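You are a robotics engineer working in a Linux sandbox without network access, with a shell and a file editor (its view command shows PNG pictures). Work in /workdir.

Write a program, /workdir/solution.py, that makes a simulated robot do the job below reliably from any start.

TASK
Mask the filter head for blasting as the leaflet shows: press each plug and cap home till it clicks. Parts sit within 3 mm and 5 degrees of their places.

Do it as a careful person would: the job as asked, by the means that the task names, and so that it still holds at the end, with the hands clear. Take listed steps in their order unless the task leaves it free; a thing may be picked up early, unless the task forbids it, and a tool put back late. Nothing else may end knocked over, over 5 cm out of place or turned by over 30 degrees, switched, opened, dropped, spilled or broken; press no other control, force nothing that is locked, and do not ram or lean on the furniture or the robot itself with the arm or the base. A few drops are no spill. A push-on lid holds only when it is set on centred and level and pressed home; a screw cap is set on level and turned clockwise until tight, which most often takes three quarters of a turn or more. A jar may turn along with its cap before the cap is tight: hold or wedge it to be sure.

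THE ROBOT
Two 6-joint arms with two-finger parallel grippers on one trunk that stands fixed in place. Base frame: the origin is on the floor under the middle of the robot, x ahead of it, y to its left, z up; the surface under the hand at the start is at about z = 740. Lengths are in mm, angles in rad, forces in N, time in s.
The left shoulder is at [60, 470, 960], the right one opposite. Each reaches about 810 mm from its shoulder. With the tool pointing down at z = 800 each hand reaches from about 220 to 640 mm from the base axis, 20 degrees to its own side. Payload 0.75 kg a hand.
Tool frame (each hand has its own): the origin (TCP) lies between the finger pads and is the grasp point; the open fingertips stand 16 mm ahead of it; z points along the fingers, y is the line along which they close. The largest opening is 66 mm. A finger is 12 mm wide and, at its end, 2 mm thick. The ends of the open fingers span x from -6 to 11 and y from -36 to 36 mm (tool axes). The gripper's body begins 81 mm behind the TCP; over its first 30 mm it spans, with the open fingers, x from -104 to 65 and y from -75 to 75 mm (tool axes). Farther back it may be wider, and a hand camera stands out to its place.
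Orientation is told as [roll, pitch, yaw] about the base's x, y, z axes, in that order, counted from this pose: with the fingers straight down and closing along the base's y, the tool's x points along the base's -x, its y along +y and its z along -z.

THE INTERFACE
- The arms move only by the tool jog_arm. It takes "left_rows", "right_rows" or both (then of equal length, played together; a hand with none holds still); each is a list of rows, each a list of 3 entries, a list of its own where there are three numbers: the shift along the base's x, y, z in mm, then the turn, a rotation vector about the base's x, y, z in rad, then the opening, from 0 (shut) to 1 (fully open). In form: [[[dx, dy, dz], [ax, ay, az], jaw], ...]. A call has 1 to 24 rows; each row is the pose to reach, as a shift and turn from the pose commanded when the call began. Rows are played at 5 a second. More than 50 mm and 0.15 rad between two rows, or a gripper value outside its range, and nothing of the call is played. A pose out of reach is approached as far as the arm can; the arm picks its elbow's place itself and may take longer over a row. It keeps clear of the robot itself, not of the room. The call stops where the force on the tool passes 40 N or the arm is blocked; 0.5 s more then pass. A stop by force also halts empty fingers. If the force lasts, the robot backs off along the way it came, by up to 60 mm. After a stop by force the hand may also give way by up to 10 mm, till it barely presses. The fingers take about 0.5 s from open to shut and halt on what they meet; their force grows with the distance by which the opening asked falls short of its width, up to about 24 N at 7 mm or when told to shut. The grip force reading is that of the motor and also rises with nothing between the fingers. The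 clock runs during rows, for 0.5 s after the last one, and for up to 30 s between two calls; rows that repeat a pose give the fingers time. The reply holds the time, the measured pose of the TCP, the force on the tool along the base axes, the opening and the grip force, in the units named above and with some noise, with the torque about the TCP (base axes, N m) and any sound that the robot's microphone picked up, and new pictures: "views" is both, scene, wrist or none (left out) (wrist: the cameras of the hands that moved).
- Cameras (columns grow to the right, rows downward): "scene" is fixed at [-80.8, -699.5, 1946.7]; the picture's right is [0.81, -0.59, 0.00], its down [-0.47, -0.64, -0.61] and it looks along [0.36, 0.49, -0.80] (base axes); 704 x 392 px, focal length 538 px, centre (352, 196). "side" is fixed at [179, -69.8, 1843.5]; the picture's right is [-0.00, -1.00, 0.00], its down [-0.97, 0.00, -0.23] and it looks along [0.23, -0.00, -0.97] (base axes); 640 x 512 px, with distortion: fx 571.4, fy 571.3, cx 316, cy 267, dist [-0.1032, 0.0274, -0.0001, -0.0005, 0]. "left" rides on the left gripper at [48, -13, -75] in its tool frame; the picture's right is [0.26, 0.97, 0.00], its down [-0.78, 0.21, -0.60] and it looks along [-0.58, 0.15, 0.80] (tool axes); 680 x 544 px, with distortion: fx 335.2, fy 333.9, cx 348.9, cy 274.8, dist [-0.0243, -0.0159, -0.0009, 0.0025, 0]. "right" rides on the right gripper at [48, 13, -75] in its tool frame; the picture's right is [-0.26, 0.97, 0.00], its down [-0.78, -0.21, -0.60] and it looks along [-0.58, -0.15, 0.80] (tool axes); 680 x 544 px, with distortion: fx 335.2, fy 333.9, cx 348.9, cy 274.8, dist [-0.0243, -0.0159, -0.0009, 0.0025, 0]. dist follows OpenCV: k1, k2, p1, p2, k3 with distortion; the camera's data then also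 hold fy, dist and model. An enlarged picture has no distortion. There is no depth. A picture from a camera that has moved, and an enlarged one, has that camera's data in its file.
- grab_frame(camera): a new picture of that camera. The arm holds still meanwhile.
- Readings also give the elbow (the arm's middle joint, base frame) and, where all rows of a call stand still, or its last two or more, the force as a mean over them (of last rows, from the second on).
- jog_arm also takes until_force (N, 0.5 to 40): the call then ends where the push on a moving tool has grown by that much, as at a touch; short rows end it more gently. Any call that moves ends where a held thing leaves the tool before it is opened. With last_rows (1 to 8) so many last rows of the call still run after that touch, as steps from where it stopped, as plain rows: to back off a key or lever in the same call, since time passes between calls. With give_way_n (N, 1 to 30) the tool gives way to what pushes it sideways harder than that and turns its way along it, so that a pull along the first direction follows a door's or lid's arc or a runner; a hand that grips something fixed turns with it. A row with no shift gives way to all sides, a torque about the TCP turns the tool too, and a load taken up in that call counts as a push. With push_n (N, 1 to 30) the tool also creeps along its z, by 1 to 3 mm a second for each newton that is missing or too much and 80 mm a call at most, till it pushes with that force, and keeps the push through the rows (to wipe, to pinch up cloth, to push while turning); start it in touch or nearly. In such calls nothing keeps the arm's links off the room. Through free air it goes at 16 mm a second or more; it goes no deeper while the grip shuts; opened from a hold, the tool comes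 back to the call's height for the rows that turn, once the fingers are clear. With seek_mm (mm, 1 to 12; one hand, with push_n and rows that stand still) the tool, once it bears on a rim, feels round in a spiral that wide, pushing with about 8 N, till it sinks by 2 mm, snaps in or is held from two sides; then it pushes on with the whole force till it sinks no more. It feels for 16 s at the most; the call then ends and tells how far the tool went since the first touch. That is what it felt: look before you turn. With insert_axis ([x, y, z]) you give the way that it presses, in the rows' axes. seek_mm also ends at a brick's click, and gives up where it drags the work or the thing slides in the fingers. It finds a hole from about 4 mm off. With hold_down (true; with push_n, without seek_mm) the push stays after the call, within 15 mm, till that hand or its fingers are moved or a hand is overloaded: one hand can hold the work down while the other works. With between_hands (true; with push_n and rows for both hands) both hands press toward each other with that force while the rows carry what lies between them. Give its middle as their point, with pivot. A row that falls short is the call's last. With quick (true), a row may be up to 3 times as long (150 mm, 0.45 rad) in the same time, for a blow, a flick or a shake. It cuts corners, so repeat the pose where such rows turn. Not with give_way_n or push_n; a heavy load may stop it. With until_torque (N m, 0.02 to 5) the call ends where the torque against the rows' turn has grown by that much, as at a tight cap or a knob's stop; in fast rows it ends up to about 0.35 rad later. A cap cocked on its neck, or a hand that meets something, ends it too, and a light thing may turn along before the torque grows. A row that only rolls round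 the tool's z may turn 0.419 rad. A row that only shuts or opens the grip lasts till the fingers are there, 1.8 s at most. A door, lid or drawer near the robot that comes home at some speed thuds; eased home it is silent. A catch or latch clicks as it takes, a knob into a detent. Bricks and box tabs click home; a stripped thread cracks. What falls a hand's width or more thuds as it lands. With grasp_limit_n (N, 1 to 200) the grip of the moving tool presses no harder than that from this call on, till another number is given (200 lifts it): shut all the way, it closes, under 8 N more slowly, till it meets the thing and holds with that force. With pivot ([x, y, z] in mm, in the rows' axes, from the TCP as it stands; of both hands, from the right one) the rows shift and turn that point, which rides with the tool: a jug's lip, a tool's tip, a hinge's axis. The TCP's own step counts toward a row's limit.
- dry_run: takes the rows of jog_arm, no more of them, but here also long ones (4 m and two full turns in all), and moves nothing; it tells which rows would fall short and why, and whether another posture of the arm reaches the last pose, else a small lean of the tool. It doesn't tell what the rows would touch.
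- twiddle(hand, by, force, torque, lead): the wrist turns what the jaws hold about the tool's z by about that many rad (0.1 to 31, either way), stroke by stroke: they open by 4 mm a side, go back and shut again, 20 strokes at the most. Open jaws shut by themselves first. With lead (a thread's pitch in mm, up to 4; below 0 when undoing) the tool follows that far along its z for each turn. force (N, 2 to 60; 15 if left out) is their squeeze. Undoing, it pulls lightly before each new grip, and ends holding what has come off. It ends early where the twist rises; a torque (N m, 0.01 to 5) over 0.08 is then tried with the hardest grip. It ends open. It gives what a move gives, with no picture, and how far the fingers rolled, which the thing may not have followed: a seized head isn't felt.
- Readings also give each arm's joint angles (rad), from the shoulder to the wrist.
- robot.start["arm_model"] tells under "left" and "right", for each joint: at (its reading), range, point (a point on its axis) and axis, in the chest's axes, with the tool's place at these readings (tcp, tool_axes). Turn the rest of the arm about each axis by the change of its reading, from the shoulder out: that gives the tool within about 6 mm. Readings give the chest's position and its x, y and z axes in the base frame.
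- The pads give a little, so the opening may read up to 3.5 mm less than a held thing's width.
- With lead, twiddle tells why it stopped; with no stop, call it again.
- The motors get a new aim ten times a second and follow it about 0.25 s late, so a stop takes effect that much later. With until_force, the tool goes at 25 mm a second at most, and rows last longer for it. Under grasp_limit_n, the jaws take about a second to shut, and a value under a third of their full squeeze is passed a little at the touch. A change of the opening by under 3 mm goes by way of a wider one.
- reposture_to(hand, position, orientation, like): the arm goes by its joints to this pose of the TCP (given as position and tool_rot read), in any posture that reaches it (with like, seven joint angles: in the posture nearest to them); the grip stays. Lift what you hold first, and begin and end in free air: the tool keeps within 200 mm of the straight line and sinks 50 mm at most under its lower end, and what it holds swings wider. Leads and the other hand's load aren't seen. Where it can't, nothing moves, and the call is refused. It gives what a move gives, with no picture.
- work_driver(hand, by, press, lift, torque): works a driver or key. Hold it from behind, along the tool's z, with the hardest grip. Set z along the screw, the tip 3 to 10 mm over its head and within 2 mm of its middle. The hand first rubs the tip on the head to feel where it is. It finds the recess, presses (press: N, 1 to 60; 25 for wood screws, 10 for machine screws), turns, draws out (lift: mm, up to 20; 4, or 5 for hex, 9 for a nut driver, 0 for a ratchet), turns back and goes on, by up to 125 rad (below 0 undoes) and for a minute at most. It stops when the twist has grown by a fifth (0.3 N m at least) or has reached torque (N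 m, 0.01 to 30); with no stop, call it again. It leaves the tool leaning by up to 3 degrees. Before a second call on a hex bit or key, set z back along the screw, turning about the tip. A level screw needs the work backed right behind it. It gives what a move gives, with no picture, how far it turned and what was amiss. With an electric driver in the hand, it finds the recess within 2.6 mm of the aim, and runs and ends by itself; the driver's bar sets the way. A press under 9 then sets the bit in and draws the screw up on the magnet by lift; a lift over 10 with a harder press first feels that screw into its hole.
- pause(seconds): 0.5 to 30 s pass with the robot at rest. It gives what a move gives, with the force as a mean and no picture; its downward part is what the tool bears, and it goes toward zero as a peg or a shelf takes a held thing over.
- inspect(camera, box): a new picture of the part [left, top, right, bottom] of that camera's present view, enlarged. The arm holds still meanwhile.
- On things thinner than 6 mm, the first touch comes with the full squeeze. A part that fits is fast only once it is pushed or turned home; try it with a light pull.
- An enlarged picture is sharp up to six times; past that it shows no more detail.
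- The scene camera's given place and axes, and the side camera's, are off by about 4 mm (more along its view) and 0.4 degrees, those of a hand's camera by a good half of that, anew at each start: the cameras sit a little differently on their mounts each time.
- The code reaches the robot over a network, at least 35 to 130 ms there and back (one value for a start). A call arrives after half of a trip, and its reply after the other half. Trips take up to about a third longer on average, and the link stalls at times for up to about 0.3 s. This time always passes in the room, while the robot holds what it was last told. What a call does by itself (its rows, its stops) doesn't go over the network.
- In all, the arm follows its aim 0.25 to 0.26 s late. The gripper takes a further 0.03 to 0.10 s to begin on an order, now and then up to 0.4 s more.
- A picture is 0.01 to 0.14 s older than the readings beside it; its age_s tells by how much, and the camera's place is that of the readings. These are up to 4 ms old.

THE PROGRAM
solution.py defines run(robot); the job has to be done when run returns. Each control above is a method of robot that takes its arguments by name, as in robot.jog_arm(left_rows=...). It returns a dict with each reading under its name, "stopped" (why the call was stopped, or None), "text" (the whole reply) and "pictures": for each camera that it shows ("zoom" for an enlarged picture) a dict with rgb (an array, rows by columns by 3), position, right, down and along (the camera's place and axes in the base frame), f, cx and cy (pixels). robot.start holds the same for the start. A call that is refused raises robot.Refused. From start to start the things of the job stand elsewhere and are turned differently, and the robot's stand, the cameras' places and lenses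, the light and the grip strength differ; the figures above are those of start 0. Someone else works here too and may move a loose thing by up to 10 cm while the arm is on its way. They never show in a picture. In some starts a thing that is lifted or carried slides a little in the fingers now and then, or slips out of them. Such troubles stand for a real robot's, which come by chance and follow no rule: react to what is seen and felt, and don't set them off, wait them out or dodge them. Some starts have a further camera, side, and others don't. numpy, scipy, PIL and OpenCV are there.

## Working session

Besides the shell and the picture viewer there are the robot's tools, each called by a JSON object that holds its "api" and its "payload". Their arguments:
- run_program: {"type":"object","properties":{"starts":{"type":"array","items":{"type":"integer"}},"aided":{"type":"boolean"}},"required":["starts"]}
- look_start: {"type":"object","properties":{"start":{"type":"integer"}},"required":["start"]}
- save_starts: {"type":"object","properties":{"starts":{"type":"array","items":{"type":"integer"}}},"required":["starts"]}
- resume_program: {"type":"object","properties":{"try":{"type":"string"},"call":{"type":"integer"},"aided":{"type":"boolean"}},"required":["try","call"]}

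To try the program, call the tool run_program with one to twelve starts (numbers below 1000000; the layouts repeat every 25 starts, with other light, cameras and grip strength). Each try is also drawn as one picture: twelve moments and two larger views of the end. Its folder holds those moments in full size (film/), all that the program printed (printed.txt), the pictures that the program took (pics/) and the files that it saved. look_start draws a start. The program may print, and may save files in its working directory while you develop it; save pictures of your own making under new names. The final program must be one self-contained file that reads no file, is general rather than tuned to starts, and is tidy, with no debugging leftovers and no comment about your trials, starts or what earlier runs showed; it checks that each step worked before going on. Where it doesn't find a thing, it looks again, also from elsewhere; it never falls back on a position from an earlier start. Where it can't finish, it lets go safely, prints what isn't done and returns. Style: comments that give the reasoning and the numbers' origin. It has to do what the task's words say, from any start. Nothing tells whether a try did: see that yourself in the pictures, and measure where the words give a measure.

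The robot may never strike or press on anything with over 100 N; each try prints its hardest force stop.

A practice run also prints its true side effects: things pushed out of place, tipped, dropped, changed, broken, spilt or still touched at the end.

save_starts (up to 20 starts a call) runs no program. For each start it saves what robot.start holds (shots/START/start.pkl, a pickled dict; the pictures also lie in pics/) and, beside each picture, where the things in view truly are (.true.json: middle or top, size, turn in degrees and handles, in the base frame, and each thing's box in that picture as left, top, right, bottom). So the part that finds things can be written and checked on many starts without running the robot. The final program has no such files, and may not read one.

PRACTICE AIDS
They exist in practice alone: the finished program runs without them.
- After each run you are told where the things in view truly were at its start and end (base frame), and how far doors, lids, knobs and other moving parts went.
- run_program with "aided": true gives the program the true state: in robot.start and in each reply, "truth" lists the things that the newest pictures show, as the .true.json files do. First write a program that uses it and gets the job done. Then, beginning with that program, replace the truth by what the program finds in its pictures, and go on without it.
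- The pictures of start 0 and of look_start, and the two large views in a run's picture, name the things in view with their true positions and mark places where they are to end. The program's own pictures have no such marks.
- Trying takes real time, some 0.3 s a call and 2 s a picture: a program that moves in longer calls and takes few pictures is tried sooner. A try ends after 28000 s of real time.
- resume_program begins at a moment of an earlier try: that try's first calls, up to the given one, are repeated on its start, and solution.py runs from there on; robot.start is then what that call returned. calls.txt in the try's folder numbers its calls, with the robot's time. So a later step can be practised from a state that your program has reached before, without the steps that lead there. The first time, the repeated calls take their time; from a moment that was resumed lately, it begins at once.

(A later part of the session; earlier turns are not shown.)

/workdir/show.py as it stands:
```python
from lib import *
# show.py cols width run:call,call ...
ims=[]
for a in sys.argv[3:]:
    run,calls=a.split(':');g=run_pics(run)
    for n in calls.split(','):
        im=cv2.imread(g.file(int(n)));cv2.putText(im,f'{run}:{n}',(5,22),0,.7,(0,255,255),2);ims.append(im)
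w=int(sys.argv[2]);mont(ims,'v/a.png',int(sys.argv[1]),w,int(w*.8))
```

{"api": "run_program", "payload": {"starts": [31,10,17,11,3,22], "aided": true}}

```text
start 31: the program ran to its end; ended at 1807 s after 922 calls; force stops 0; side effects: none; picture: runs/032_start31/film.png
truly, at the start (base frame, mm): filter head middle [573.0, -7.0, 761.0], turned -80.0 degrees; yellow spigot cap middle [410.0, -79.0, 750.0], turned 41.0 degrees; blue masking plug middle [363.0, 345.0, 756.0], turned 118.0 degrees; blue masking plug middle [616.0, 293.0, 756.0], turned 15.0 degrees; green masking plug middle [674.0, 206.0, 756.0], turned 11.0 degrees; green masking plug middle [398.0, 330.0, 751.0], turned 110.0 degrees; green masking plug middle [332.0, 61.0, 756.0], turned 124.0 degrees; orange masking plug middle [395.0, -11.0, 756.0], turned -71.0 degrees; orange masking plug middle [404.0, 436.0, 756.0], turned 92.0 degrees; red stud cap middle [334.0, -239.0, 752.0], turned 128.0 degrees; red stud cap middle [559.0, -179.0, 752.0], turned -156.0 degrees; red stud cap middle [499.0, -274.0, 752.0], turned -37.0 degrees; red stud cap middle [609.0, -254.0, 752.0], turned 71.0 degrees; plug block middle [515.0, 272.0, 749.0], turned -92.0 degrees
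truly, at the end (base frame, mm): filter head middle [572.0, -7.0, 761.0], turned -80.0 degrees; yellow spigot cap middle [572.0, -7.0, 777.0], turned 70.0 degrees; blue masking plug middle [559.0, 65.0, 781.0], turned 132.0 degrees; blue masking plug middle [585.0, -80.0, 781.0], turned 120.0 degrees; green masking plug middle [617.0, 49.0, 781.0], turned -6.0 degrees; green masking plug middle [634.0, -45.0, 781.0], turned 87.0 degrees; green masking plug middle [629.0, 3.0, 781.0], turned -166.0 degrees; orange masking plug middle [523.0, -47.0, 781.0], turned -85.0 degrees; orange masking plug middle [513.0, 13.0, 781.0], turned 34.0 degrees; red stud cap middle [647.0, -98.0, 777.0], turned 5.0 degrees; red stud cap middle [497.0, 83.0, 777.0], turned -150.0 degrees; red stud cap middle [533.0, -118.0, 777.0], turned -30.0 degrees; red stud cap middle [612.0, 103.0, 777.0], turned -166.0 degrees; plug block middle [515.0, 271.0, 749.0], turned -92.0 degrees
After 0 parts: let slip on purpose
After 1 parts: let slip on purpose
After 1 parts: the blue plug isn't where it was seen
After 3 parts: let slip on purpose
After 3 parts: the green plug isn't where it was seen
After 6 parts: let slip on purpose
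After 6 parts: the orange plug isn't where it was seen
After 8 parts: let slip on purpose
After 8 parts: the red stud cap isn't where it was seen
After 9 parts: let slip on purpose
After 9 parts: there is no way to take the red stud cap to its seat
After 9 parts: there is no way to take the red stud cap to its seat
After 9 parts: there is no way to take the red stud cap to its seat
After 9 parts: there is no way to take the red stud cap to its seat
After 9 parts: let slip on purpose
After 10 parts: there is no way to take the red stud cap to its seat
After 11 parts: the red stud cap isn't where it was seen
After 11 parts: the red stud cap isn't where it was seen
After 11 parts: something is in the hand's way
All plugs and caps are home.

start 10: the program ran to its end; ended at 964 s after 428 calls; force stops 0; side effects: none; picture: runs/032_start10/film.png
truly, at the start (base frame, mm): filter head middle [499.0, 53.0, 761.0], turned -27.0 degrees; yellow spigot cap middle [579.0, -143.0, 750.0], turned 149.0 degrees; blue masking plug middle [666.0, 290.0, 756.0], turned -149.0 degrees; blue masking plug middle [378.0, 355.0, 756.0], turned -147.0 degrees; green masking plug middle [699.0, 350.0, 756.0], turned -80.0 degrees; green masking plug middle [589.0, 443.0, 756.0], turned 79.0 degrees; green masking plug middle [292.0, 410.0, 756.0], turned -74.0 degrees; orange masking plug middle [354.0, 206.0, 756.0], turned -3.0 degrees; orange masking plug middle [628.0, 392.0, 756.0], turned -91.0 degrees; red stud cap middle [612.0, -303.0, 752.0], turned -50.0 degrees; red stud cap middle [379.0, -200.0, 752.0], turned 109.0 degrees; red stud cap middle [516.0, -230.0, 752.0], turned -140.0 degrees; red stud cap middle [326.0, -207.0, 752.0], turned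 -166.0 degrees; plug block middle [486.0, 331.0, 749.0], turned -90.0 degrees
truly, at the end (base frame, mm): filter head middle [499.0, 53.0, 761.0], turned -27.0 degrees; yellow spigot cap middle [499.0, 53.0, 777.0], turned -166.0 degrees; blue masking plug middle [432.0, 86.0, 781.0], turned 175.0 degrees; blue masking plug middle [565.0, 20.0, 781.0], turned -160.0 degrees; green masking plug middle [566.0, 80.0, 781.0], turned -93.0 degrees; green masking plug middle [531.0, 77.0, 774.0], turned -54.0 degrees; green masking plug middle [480.0, 123.0, 781.0], turned -86.0 degrees; orange masking plug middle [354.0, 206.0, 756.0], turned -3.0 degrees; orange masking plug middle [628.0, 392.0, 756.0], turned -91.0 degrees; red stud cap middle [612.0, -303.0, 752.0], turned -50.0 degrees; red stud cap middle [379.0, -200.0, 752.0], turned 109.0 degrees; red stud cap middle [516.0, -230.0, 752.0], turned -140.0 degrees; red stud cap middle [326.0, -207.0, 752.0], turned -166.0 degrees; plug block middle [486.0, 331.0, 749.0], turned -90.0 degrees
After 0 parts: let slip on purpose
After 1 parts: the fingers have missed the blue plug
After 1 parts: let slip on purpose
After 3 parts: let slip on purpose
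After 3 parts: there is no way to take the green plug to its seat
After 3 parts: the green plug isn't where it was seen
After 3 parts: there is no way to take the green plug to its seat
After 3 parts: there is no way to take the green plug to its seat
After 3 parts: there is no way to take the green plug to its seat
After 5 parts: there is no way to take the green plug to its seat
After 5 parts: there is no way to take the green plug to its seat
After 5 parts: there is no way to take the green plug to its seat
After 5 parts: there is no way to take the green plug to its seat
After 5 parts: there is no way to take the green plug to its seat
After 5 parts: there is no way to take the green plug to its seat
After 5 parts: there is no way to take the green plug to its seat
After 5 parts: there is no way to take the green plug to its seat
After 5 parts: there is no way to take the green plug to its seat
After 5 parts: there is no way to take the green plug to its seat
Not done: 1 x green plug, 2 x orange plug, 4 x red stud cap

start 17: the program ran to its end; ended at 1200 s after 595 calls; force stops 0; side effects: none; picture: runs/032_start17/film.png
truly, at the start (base frame, mm): filter head middle [397.0, -32.0, 761.0], turned -56.0 degrees; yellow spigot cap middle [565.0, -225.0, 750.0], turned -126.0 degrees; blue masking plug middle [605.0, 320.0, 756.0], turned -157.0 degrees; blue masking plug middle [604.0, 152.0, 756.0], turned -10.0 degrees; green masking plug middle [566.0, 1.0, 756.0], turned 143.0 degrees; green masking plug middle [279.0, 156.0, 756.0], turned -129.0 degrees; green masking plug middle [376.0, 369.0, 756.0], turned -13.0 degrees; orange masking plug middle [347.0, 223.0, 756.0], turned 76.0 degrees; orange masking plug middle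 [585.0, 262.0, 756.0], turned -57.0 degrees; red stud cap middle [447.0, -458.0, 752.0], turned -160.0 degrees; red stud cap middle [467.0, -315.0, 752.0], turned -22.0 degrees; red stud cap middle [405.0, -244.0, 752.0], turned -30.0 degrees; red stud cap middle [631.0, -106.0, 752.0], turned -129.0 degrees; plug block middle [486.0, 231.0, 749.0], turned -90.0 degrees
truly, at the end (base frame, mm): filter head middle [397.0, -32.0, 761.0], turned -56.0 degrees; yellow spigot cap middle [397.0, -32.0, 777.0], turned -71.0 degrees; blue masking plug middle [356.0, 30.0, 781.0], turned -22.0 degrees; blue masking plug middle [439.0, -93.0, 781.0], turned -28.0 degrees; green masking plug middle [469.0, -41.0, 781.0], turned 139.0 degrees; green masking plug middle [415.0, 38.0, 781.0], turned -144.0 degrees; green masking plug middle [445.0, 1.0, 781.0], turned 165.0 degrees; orange masking plug middle [369.0, -87.0, 781.0], turned 29.0 degrees; orange masking plug middle [560.0, 232.0, 749.0], turned 65.0 degrees; red stud cap middle [447.0, -458.0, 752.0], turned -160.0 degrees; red stud cap middle [467.0, -315.0, 752.0], turned -22.0 degrees; red stud cap middle [405.0, -244.0, 752.0], turned -30.0 degrees; red stud cap middle [631.0, -106.0, 752.0], turned -129.0 degrees; plug block middle [486.0, 231.0, 749.0], turned -90.0 degrees
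After 0 parts: let slip on purpose
After 1 parts: let slip on purpose
After 2 parts: the blue plug isn't where it was seen
After 3 parts: let slip on purpose
After 5 parts: the green plug isn't where it was seen
After 6 parts: there is no way to take the orange plug to its seat
After 6 parts: let slip on purpose
After 6 parts: the orange plug isn't where it was seen
After 7 parts: there is no way to take the orange plug to its seat
After 7 parts: there is no way to take the orange plug to its seat
After 7 parts: there is no way to take the orange plug to its seat
After 7 parts: there is no way to take the orange plug to its seat
After 7 parts: there is no way to take the orange plug to its seat
After 7 parts: there is no way to take the orange plug to its seat
After 7 parts: there is no way to take the orange plug to its seat
After 7 parts: there is no way to take the orange plug to its seat
After 7 parts: there is no way to take the orange plug to its seat
Not done: 1 x orange plug, 4 x red stud cap

start 11: the program ran to its end; ended at 955 s after 452 calls; force stops 0; side effects: none; picture: runs/032_start11/film.png
truly, at the start (base frame, mm): filter head middle [422.0, -150.0, 761.0], turned 16.0 degrees; yellow spigot cap middle [621.0, -571.0, 750.0], turned -120.0 degrees; blue masking plug middle [634.0, 191.0, 756.0], turned -70.0 degrees; blue masking plug middle [422.0, 297.0, 756.0], turned 45.0 degrees; green masking plug middle [346.0, 203.0, 756.0], turned 75.0 degrees; green masking plug middle [607.0, 92.0, 756.0], turned 56.0 degrees; green masking plug middle [393.0, 125.0, 756.0], turned 172.0 degrees; orange masking plug middle [349.0, 90.0, 756.0], turned -115.0 degrees; orange masking plug middle [580.0, -308.0, 756.0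], turned 31.0 degrees; red stud cap middle [624.0, -211.0, 752.0], turned 33.0 degrees; red stud cap middle [505.0, -354.0, 752.0], turned -61.0 degrees; red stud cap middle [478.0, -291.0, 752.0], turned 104.0 degrees; red stud cap middle [311.0, -392.0, 752.0], turned -159.0 degrees; plug block middle [486.0, 131.0, 749.0], turned -90.0 degrees; leaflet middle [755.0, -208.0, 873.0], turned -90.0 degrees
truly, at the end (base frame, mm): filter head middle [422.0, -149.0, 761.0], turned 16.0 degrees; yellow spigot cap middle [422.0, -149.0, 777.0], turned -66.0 degrees; blue masking plug middle [493.0, -128.0, 781.0], turned -144.0 degrees; blue masking plug middle [351.0, -170.0, 781.0], turned -76.0 degrees; green masking plug middle [360.0, -111.0, 781.0], turned 93.0 degrees; green masking plug middle [453.0, -84.0, 781.0], turned 32.0 degrees; green masking plug middle [405.0, -94.0, 781.0], turned 1.0 degrees; orange masking plug middle [451.0, -132.0, 771.0], turned -163.0 degrees; orange masking plug middle [466.0, -194.0, 781.0], turned 47.0 degrees; red stud cap middle [624.0, -211.0, 752.0], turned 33.0 degrees; red stud cap middle [505.0, -354.0, 752.0], turned -61.0 degrees; red stud cap middle [478.0, -291.0, 752.0], turned 104.0 degrees; red stud cap middle [311.0, -392.0, 752.0], turned -159.0 degrees
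After 0 parts: let slip on purpose
After 1 parts: let slip on purpose
After 3 parts: let slip on purpose
After 6 parts: let slip on purpose
After 6 parts: there is no way to take the orange plug to its seat
After 6 parts: there is no way to take the orange plug to its seat
After 6 parts: there is no way to take the orange plug to its seat
After 7 parts: there is no way to take the orange plug to its seat
After 7 parts: there is no way to take the orange plug to its seat
After 7 parts: there is no way to take the orange plug to its seat
After 7 parts: there is no way to take the orange plug to its seat
After 7 parts: there is no way to take the orange plug to its seat
After 7 parts: there is no way to take the orange plug to its seat
After 7 parts: there is no way to take the orange plug to its seat
After 7 parts: there is no way to take the orange plug to its seat
After 7 parts: there is no way to take the orange plug to its seat
Not done: 1 x orange plug, 4 x red stud cap

start 3: the program ran to its end; ended at 1193 s after 570 calls; force stops 0; side effects: none; picture: runs/032_start3/film.png
truly, at the start (base frame, mm): filter head middle [495.0, -150.0, 761.0], turned -90.0 degrees; yellow spigot cap middle [442.0, -471.0, 750.0], turned 149.0 degrees; blue masking plug middle [623.0, -13.0, 756.0], turned 129.0 degrees; blue masking plug middle [502.0, 303.0, 756.0], turned 155.0 degrees; green masking plug middle [328.0, -46.0, 756.0], turned 152.0 degrees; green masking plug middle [634.0, 45.0, 756.0], turned -130.0 degrees; green masking plug middle [629.0, -121.0, 756.0], turned -167.0 degrees; orange masking plug middle [330.0, -132.0, 756.0], turned -113.0 degrees; orange masking plug middle [340.0, -183.0, 756.0], turned -18.0 degrees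; red stud cap middle [483.0, -312.0, 752.0], turned 158.0 degrees; red stud cap middle [556.0, -319.0, 752.0], turned 2.0 degrees; red stud cap middle [589.0, -404.0, 752.0], turned 97.0 degrees; red stud cap middle [361.0, -281.0, 752.0], turned 28.0 degrees; plug block middle [486.0, 131.0, 749.0], turned -90.0 degrees
truly, at the end (base frame, mm): filter head middle [495.0, -150.0, 761.0], turned -90.0 degrees; yellow spigot cap middle [495.0, -150.0, 777.0], turned -160.0 degrees; blue masking plug middle [495.0, -76.0, 781.0], turned 171.0 degrees; blue masking plug middle [495.0, -224.0, 781.0], turned -142.0 degrees; green masking plug middle [549.0, -198.0, 781.0], turned 19.0 degrees; green masking plug middle [549.0, -102.0, 781.0], turned -103.0 degrees; green masking plug middle [553.0, -150.0, 781.0], turned -175.0 degrees; orange masking plug middle [457.0, -136.0, 771.0], turned -70.0 degrees; orange masking plug middle [440.0, -120.0, 781.0], turned -11.0 degrees; red stud cap middle [483.0, -312.0, 752.0], turned 158.0 degrees; red stud cap middle [556.0, -319.0, 752.0], turned 2.0 degrees; red stud cap middle [589.0, -404.0, 752.0], turned 97.0 degrees; red stud cap middle [361.0, -281.0, 752.0], turned 28.0 degrees
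After 0 parts: let slip on purpose
After 1 parts: let slip on purpose
After 2 parts: something is in the hand's way
After 2 parts: the blue plug isn't where it was seen
After 3 parts: let slip on purpose
After 3 parts: the green plug isn't where it was seen
After 5 parts: as the green plug sits in the fingers, its place is out of reach
After 6 parts: let slip on purpose
After 6 parts: there is no way to take the orange plug to its seat
After 6 parts: the orange plug isn't where it was seen
After 6 parts: there is no way to take the orange plug to its seat
After 6 parts: there is no way to take the orange plug to its seat
After 6 parts: there is no way to take the orange plug to its seat
After 7 parts: there is no way to take the orange plug to its seat
After 7 parts: there is no way to take the orange plug to its seat
After 7 parts: there is no way to take the orange plug to its seat
After 7 parts: there is no way to take the orange plug to its seat
After 7 parts: there is no way to take the orange plug to its seat
After 7 parts: there is no way to take the orange plug to its seat
After 7 parts: there is no way to take the orange plug to its seat
Not done: 1 x orange plug, 4 x red stud cap

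start 22: the program ran to its end; ended at 1154 s after 623 calls; force stops 0; side effects: none; picture: runs/032_start22/film.png
truly, at the start (base frame, mm): filter head middle [379.0, 17.0, 761.0], turned -125.0 degrees; yellow spigot cap middle [315.0, -215.0, 750.0], turned -119.0 degrees; blue masking plug middle [583.0, 415.0, 756.0], turned -30.0 degrees; blue masking plug middle [281.0, 222.0, 756.0], turned 50.0 degrees; green masking plug middle [636.0, 283.0, 756.0], turned -43.0 degrees; green masking plug middle [565.0, 33.0, 756.0], turned 33.0 degrees; green masking plug middle [278.0, 298.0, 756.0], turned -92.0 degrees; orange masking plug middle [514.0, 275.0, 763.0], turned -2.0 degrees; orange masking plug middle [589.0, -69.0, 756.0], turned 162.0 degrees; red stud cap middle [617.0, -319.0, 752.0], turned -75.0 degrees; red stud cap middle [486.0, -195.0, 752.0], turned 6.0 degrees; red stud cap middle [539.0, -129.0, 752.0], turned 67.0 degrees; red stud cap middle [525.0, -359.0, 752.0], turned 50.0 degrees; plug block middle [486.0, 282.0, 749.0], turned -90.0 degrees
truly, at the end (base frame, mm): filter head middle [379.0, 17.0, 761.0], turned -125.0 degrees; yellow spigot cap middle [379.0, 17.0, 777.0], turned -125.0 degrees; blue masking plug middle [422.0, 77.0, 781.0], turned -107.0 degrees; blue masking plug middle [336.0, -43.0, 781.0], turned 48.0 degrees; green masking plug middle [426.0, -16.0, 781.0], turned -118.0 degrees; green masking plug middle [395.0, -53.0, 781.0], turned 25.0 degrees; green masking plug middle [451.0, 25.0, 781.0], turned -116.0 degrees; orange masking plug middle [317.0, 24.0, 781.0], turned -21.0 degrees; orange masking plug middle [351.0, 73.0, 781.0], turned -172.0 degrees; red stud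 cap middle [485.0, 67.0, 777.0], turned 4.0 degrees; red stud cap middle [367.0, -100.0, 777.0], turned -121.0 degrees; red stud cap middle [391.0, 134.0, 777.0], turned 80.0 degrees; red stud cap middle [273.0, -32.0, 777.0], turned 54.0 degrees; plug block middle [483.0, 283.0, 749.0], turned -90.0 degrees
After 0 parts: let slip on purpose
After 1 parts: let slip on purpose
After 3 parts: let slip on purpose
After 4 parts: the green plug isn't where it was seen
After 6 parts: let slip on purpose
After 6 parts: the orange plug isn't seen in the fingers
After 6 parts: the orange plug isn't seen in the fingers
After 7 parts: the orange plug isn't where it was seen
After 8 parts: let slip on purpose
After 9 parts: let slip on purpose
After 10 parts: let slip on purpose
After 10 parts: there is no way to take the red stud cap to its seat
After 11 parts: the red stud cap isn't where it was seen
All plugs and caps are home.
```

```bash
cd /workdir; for s in 10 17 11 3; do echo == $s; grep -B6 "no way" runs/032_start$s/log.txt | tail -7 | cut -c1-200; done; grep -h -B3 MISS runs/032_*/log.txt | cut -c1-200
```

```text
== 10
416   survey = (. .) head <496.6 59.5 740.0 t0.0> block <483.3 336.3 740.0 t0.0> leaf <672.0 -8.0 740.0 t0.0> (y<511.9 15.6 740.0 t0.0> g<539.5 90.8 779.4 t105.3> o<628.7 399.6 740.0 t0.0> o<352.6 212
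416 > advance green plug
416   route = Move inf left <519.2 90.8 779.6 t95.3> q[-0.6 1. 1.7 -2.7 1.1 -3. ] -> (0, 58) <522.9 111.3 765.0 t0.0>
418   see_head = True Fit<495.7 57.3 739.9 t0.1> 331 0.88
418   follow_part = Fit<539.7 90.8 779.5 t105.8> 54 0.65
418   route = Move inf left <519.4 91.1 778.9 t92.0> q[-0.6 1. 1.7 -2.7 1.2 -3. ] -> (0, 58) <521.6 109.2 765.0 t0.0>
418 PRINT After 5 parts: there is no way to take the green plug to its seat
== 17
583   find_head = True Fit<398.5 -19.2 740.7 t0.6> 438 0.85
583   survey = (. .) head <398.5 -19.2 740.0 t0.0> block <487.9 244.5 740.0 t0.0> leaf <680.0 16.0 740.0 t0.0> (y<408.5 -39.7 740.0 t0.0> o<550.3 219.6 747.2 t98.3> r<632.4 -95.5 740.0 t0.0> r<405.4 -
583 > advance orange plug
583   route = Move inf left <566.7 231.5 748.7 t91.3> q[-0.4 1.6 0.2 -0.3 2.8 3. ] -> (-30, -55) <336.1 -25.1 765.0 t0.0>
585   follow_part = Fit<550.3 219.5 747.8 t98.7> 36 0.88
585   route = Move inf left <566.8 231.3 749.0 t90.9> q[-0.4 1.6 0.2 -0.3 2.8 3. ] -> (-30, -55) <336.1 -25.1 765.0 t0.0>
585 PRINT After 7 parts: there is no way to take the orange plug to its seat
== 11
438 > advance orange plug
438   route = Move inf left <429.2 -126.9 768.7 t87.7> q[-1.3 1.7 0.2 1.6 1.6 -1.6] -> (-30, -55) <399.0 -206.3 765.0 t0.0>
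440   see_head = True Fit<408.6 -142.4 739.9 t0.1> 269 0.89
442   see_head = True Fit<408.5 -142.1 740.0 t0.0> 354 0.95
442   follow_part = Fit<435.8 -107.8 769.5 t102.4> 58 0.81
442   route = Move inf left <429.1 -127.0 769.3 t89.2> q[-1.3 1.7 0.2 1.6 1.6 -1.6] -> (-30, -55) <395.1 -203.3 765.0 t0.0>
442 PRINT After 7 parts: there is no way to take the orange plug to its seat
== 3
558   survey = (. .) head <494.4 -144.9 740.0 t0.0> block <483.3 135.6 740.0 t0.0> leaf <696.0 -240.0 740.0 t0.0> (o<441.1 -133.9 769.3 t99.7> b<776.4 -616.0 740.0 t0.0> r<590.3 -400.8 740.0 t0.0> r<5
558 > advance orange plug
558   route = Move inf left <461.1 -137.2 769.7 t88.0> q[-1. 1.6 0.2 0.5 2.9 -2.5] -> (30, -55) <439.4 -175.0 765.0 t0.0>
560   see_head = True Fit<490.4 -142.7 739.9 t0.0> 428 0.91
560   follow_part = Fit<441.4 -133.5 768.5 t98.9> 74 0.88
560   route = Move inf left <461.4 -136.5 770.0 t92.4> q[-1. 1.6 0.2 0.3 2.9 -2.7] -> (30, -55) <435.2 -172.2 765.0 t0.0>
560 PRINT After 7 parts: there is no way to take the orange plug to its seat
106   see_head = True Fit<494.5 57.0 739.9 t0.3> 304 0.91
106   follow_part = Fit<427.7 90.8 781.9 t1.1> 66 0.80
107 DROP blue plug [429.9 80.8 824.6]
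107   MISS [-1.7 0.2 1.4] [-1.1 -3.3 0.9 -1.2 7.7 1.1] [-7.2 7. 13.4 -2.9 9.7 12.7]
--
186   see_head = True Fit<494.8 57.5 740.1 t0.1> 261 0.87
186   follow_part = Fit<521.1 108.7 784.1 t1.0> 67 0.87
187 DROP green plug [521.9 104.7 824.8]
187   MISS [-0.9 1.7 2. ] [ 1.5 -6. 2.7 -1.7 9.3 3.2] [-6.7 7.4 12.7 0.1 7.6 -2.7]
--
24 > fit (0 0)
27   see_head = True Fit<410.3 -144.3 738.9 t0.4> 288 0.87
29 DROP yellow spigot cap [ 410.5 -137.4 836.1]
29   MISS [-5.7 2.4 19.1] [ 8.1 -40.7 -15.9 15.1 75.1 33.5] [ 7.6 4.1 18.4 -0.3 5. -0.2]
--
70 > fit (-74 0)
73   see_head = True Fit<418.7 -149.0 740.8 t0.2> 357 0.93
75 DROP blue plug [ 350. -163.3 822.3]
75   MISS [-0.9 1.5 -0.7] [-0.9 -4.8 9.9 3.7 -0.2 -4.7] [-11.4 10.1 8.8 -0. 5.8 0.4]
--
385 > fit (102 -58)
387   see_head = True Fit<383.2 24.2 740.6 t0.2> 310 0.94
389 DROP red stud cap [277.7 -38. 819.9]
389   MISS [ 0.5 1.1 -0.6] [ 1.8 2.6 -1.7 -4.7 -5.9 6.5] [10.4 4.9 17.5 2.6 6.5 -5.9]
--
490   see_head = True Fit<381.8 23.7 740.3 t0.1> 80 0.93
490   follow_part = Fit<487.6 74.3 789.2 t0.6> 83 0.88
491 DROP red stud cap [487.1 55.5 820. ]
491   MISS [-1.3 -1.1 3.4] [ 0.9 -10.8 8.2 -3.2 6.6 -0.7] [ 8.7 9.9 8.7 1. 7.2 -1.2]
--
29   see_head = True Fit<489.9 -143.2 739.6 t0.3> 334 0.90
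29   follow_part = Fit<489.3 -142.4 788.8 t0.3> 110 0.81
30 DROP yellow spigot cap [ 492.4 -147.4 807. ]
30   MISS [-0.9 -0.6 -0.9] [-0.4 0.6 1.9 0.9 1.9 -0.7] [ 5.8 7.3 13.3 2.2 9.4 -11.4]
--
141   follow_part = Fit<618.0 -3.9 738.1 t1.1> 114 0.88
141   route = Move 2.6 right <612.2 -9.9 777.0 t135.0> q[ 0.7 1.2 0.8 0.3 0.5 -0.5] -> (-74, 0) <491.1 -69.1 765.1 t0.0>
141 > pick b<616.1 -5.4 740.0 t0.0> <612.2 -9.9 777.0 t135.0>
143   MISS [-3.5 -2.2 -8.3] [-0.9 4.6 10.5 7.8 6. -4.5] [ 6.5 11.2 7.8 2.8 4.6 -4.4]
--
384 > fit (-30 -55)
386   see_head = True Fit<489.9 -143.1 740.4 t0.1> 318 0.89
388 DROP orange plug [ 438.2 -113.6 834.9]
388   MISS [-0.3 1.5 14.1] [ 1.8 -21.6 -15.9 0.8 39. 14.1] [ 7.6 5.6 15.6 -0. 7.6 -1.4]
--
89   see_head = True Fit<578.9 -3.3 740.2 t0.1> 336 0.91
89   follow_part = Fit<563.6 69.8 781.2 t2.1> 79 0.86
90 DROP blue plug [557.4 66.3 820.7]
90   MISS [-0.3 1.6 4.4] [ 2.6 -11. 6.4 -3.7 5.5 3.1] [-6.9 9.5 8.8 0.5 9.4 -0.4]
--
555   see_head = True Fit<567.6 -1.8 739.7 t0.2> 191 0.95
555   follow_part = Fit<527.8 -112.8 788.7 t0.7> 75 0.86
556 DROP red stud cap [ 529.4 -106.2 820.5]
556   MISS [-0.4 -0.2 0.7] [-2.7 -1.1 -1.9 12.5 5.3 -9.6] [ 7.3 7.9 12.1 -3. 8.3 6.4]
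--
610   see_head = True Fit<567.6 -1.1 740.3 t0.2> 165 0.87
610   follow_part = Fit<641.2 -93.2 789.6 t0.4> 80 0.87
611 DROP red stud cap [637.1 -83.1 830.1]
611   MISS [-0.5 3.2 11.4] [ 3.2 -5.7 -29.8 7.1 40.2 11.4] [ 6.2 10.3 7.9 -1.4 7.1 0.9]
--
866   follow_part = Fit<411.3 -3.8 742.4 t84.6> 126 0.90
866   route = Move 1.9 left <380.5 -3.2 754.0 t135.0> q[-1.2 0.9 1.3 1. 0.9 1.2] -> (-102, 58) <621.2 108.7 765.0 t0.0>
866 > pick r<409.5 -3.0 748.0 t90.0> <380.5 -3.2 754.0 t135.0>
868   MISS [-4. 12. -3.8] [ 5.3 -20. 43.4 -23.9 -4.1 -28.4] [-12.4 8.9 13.3 10.7 8.9 12.3]
```

```bash
cd /workdir && python show.py 4 400 032_start10:418 032_start17:585 032_start11:442 032_start3:560
```

```text
(no output)
```

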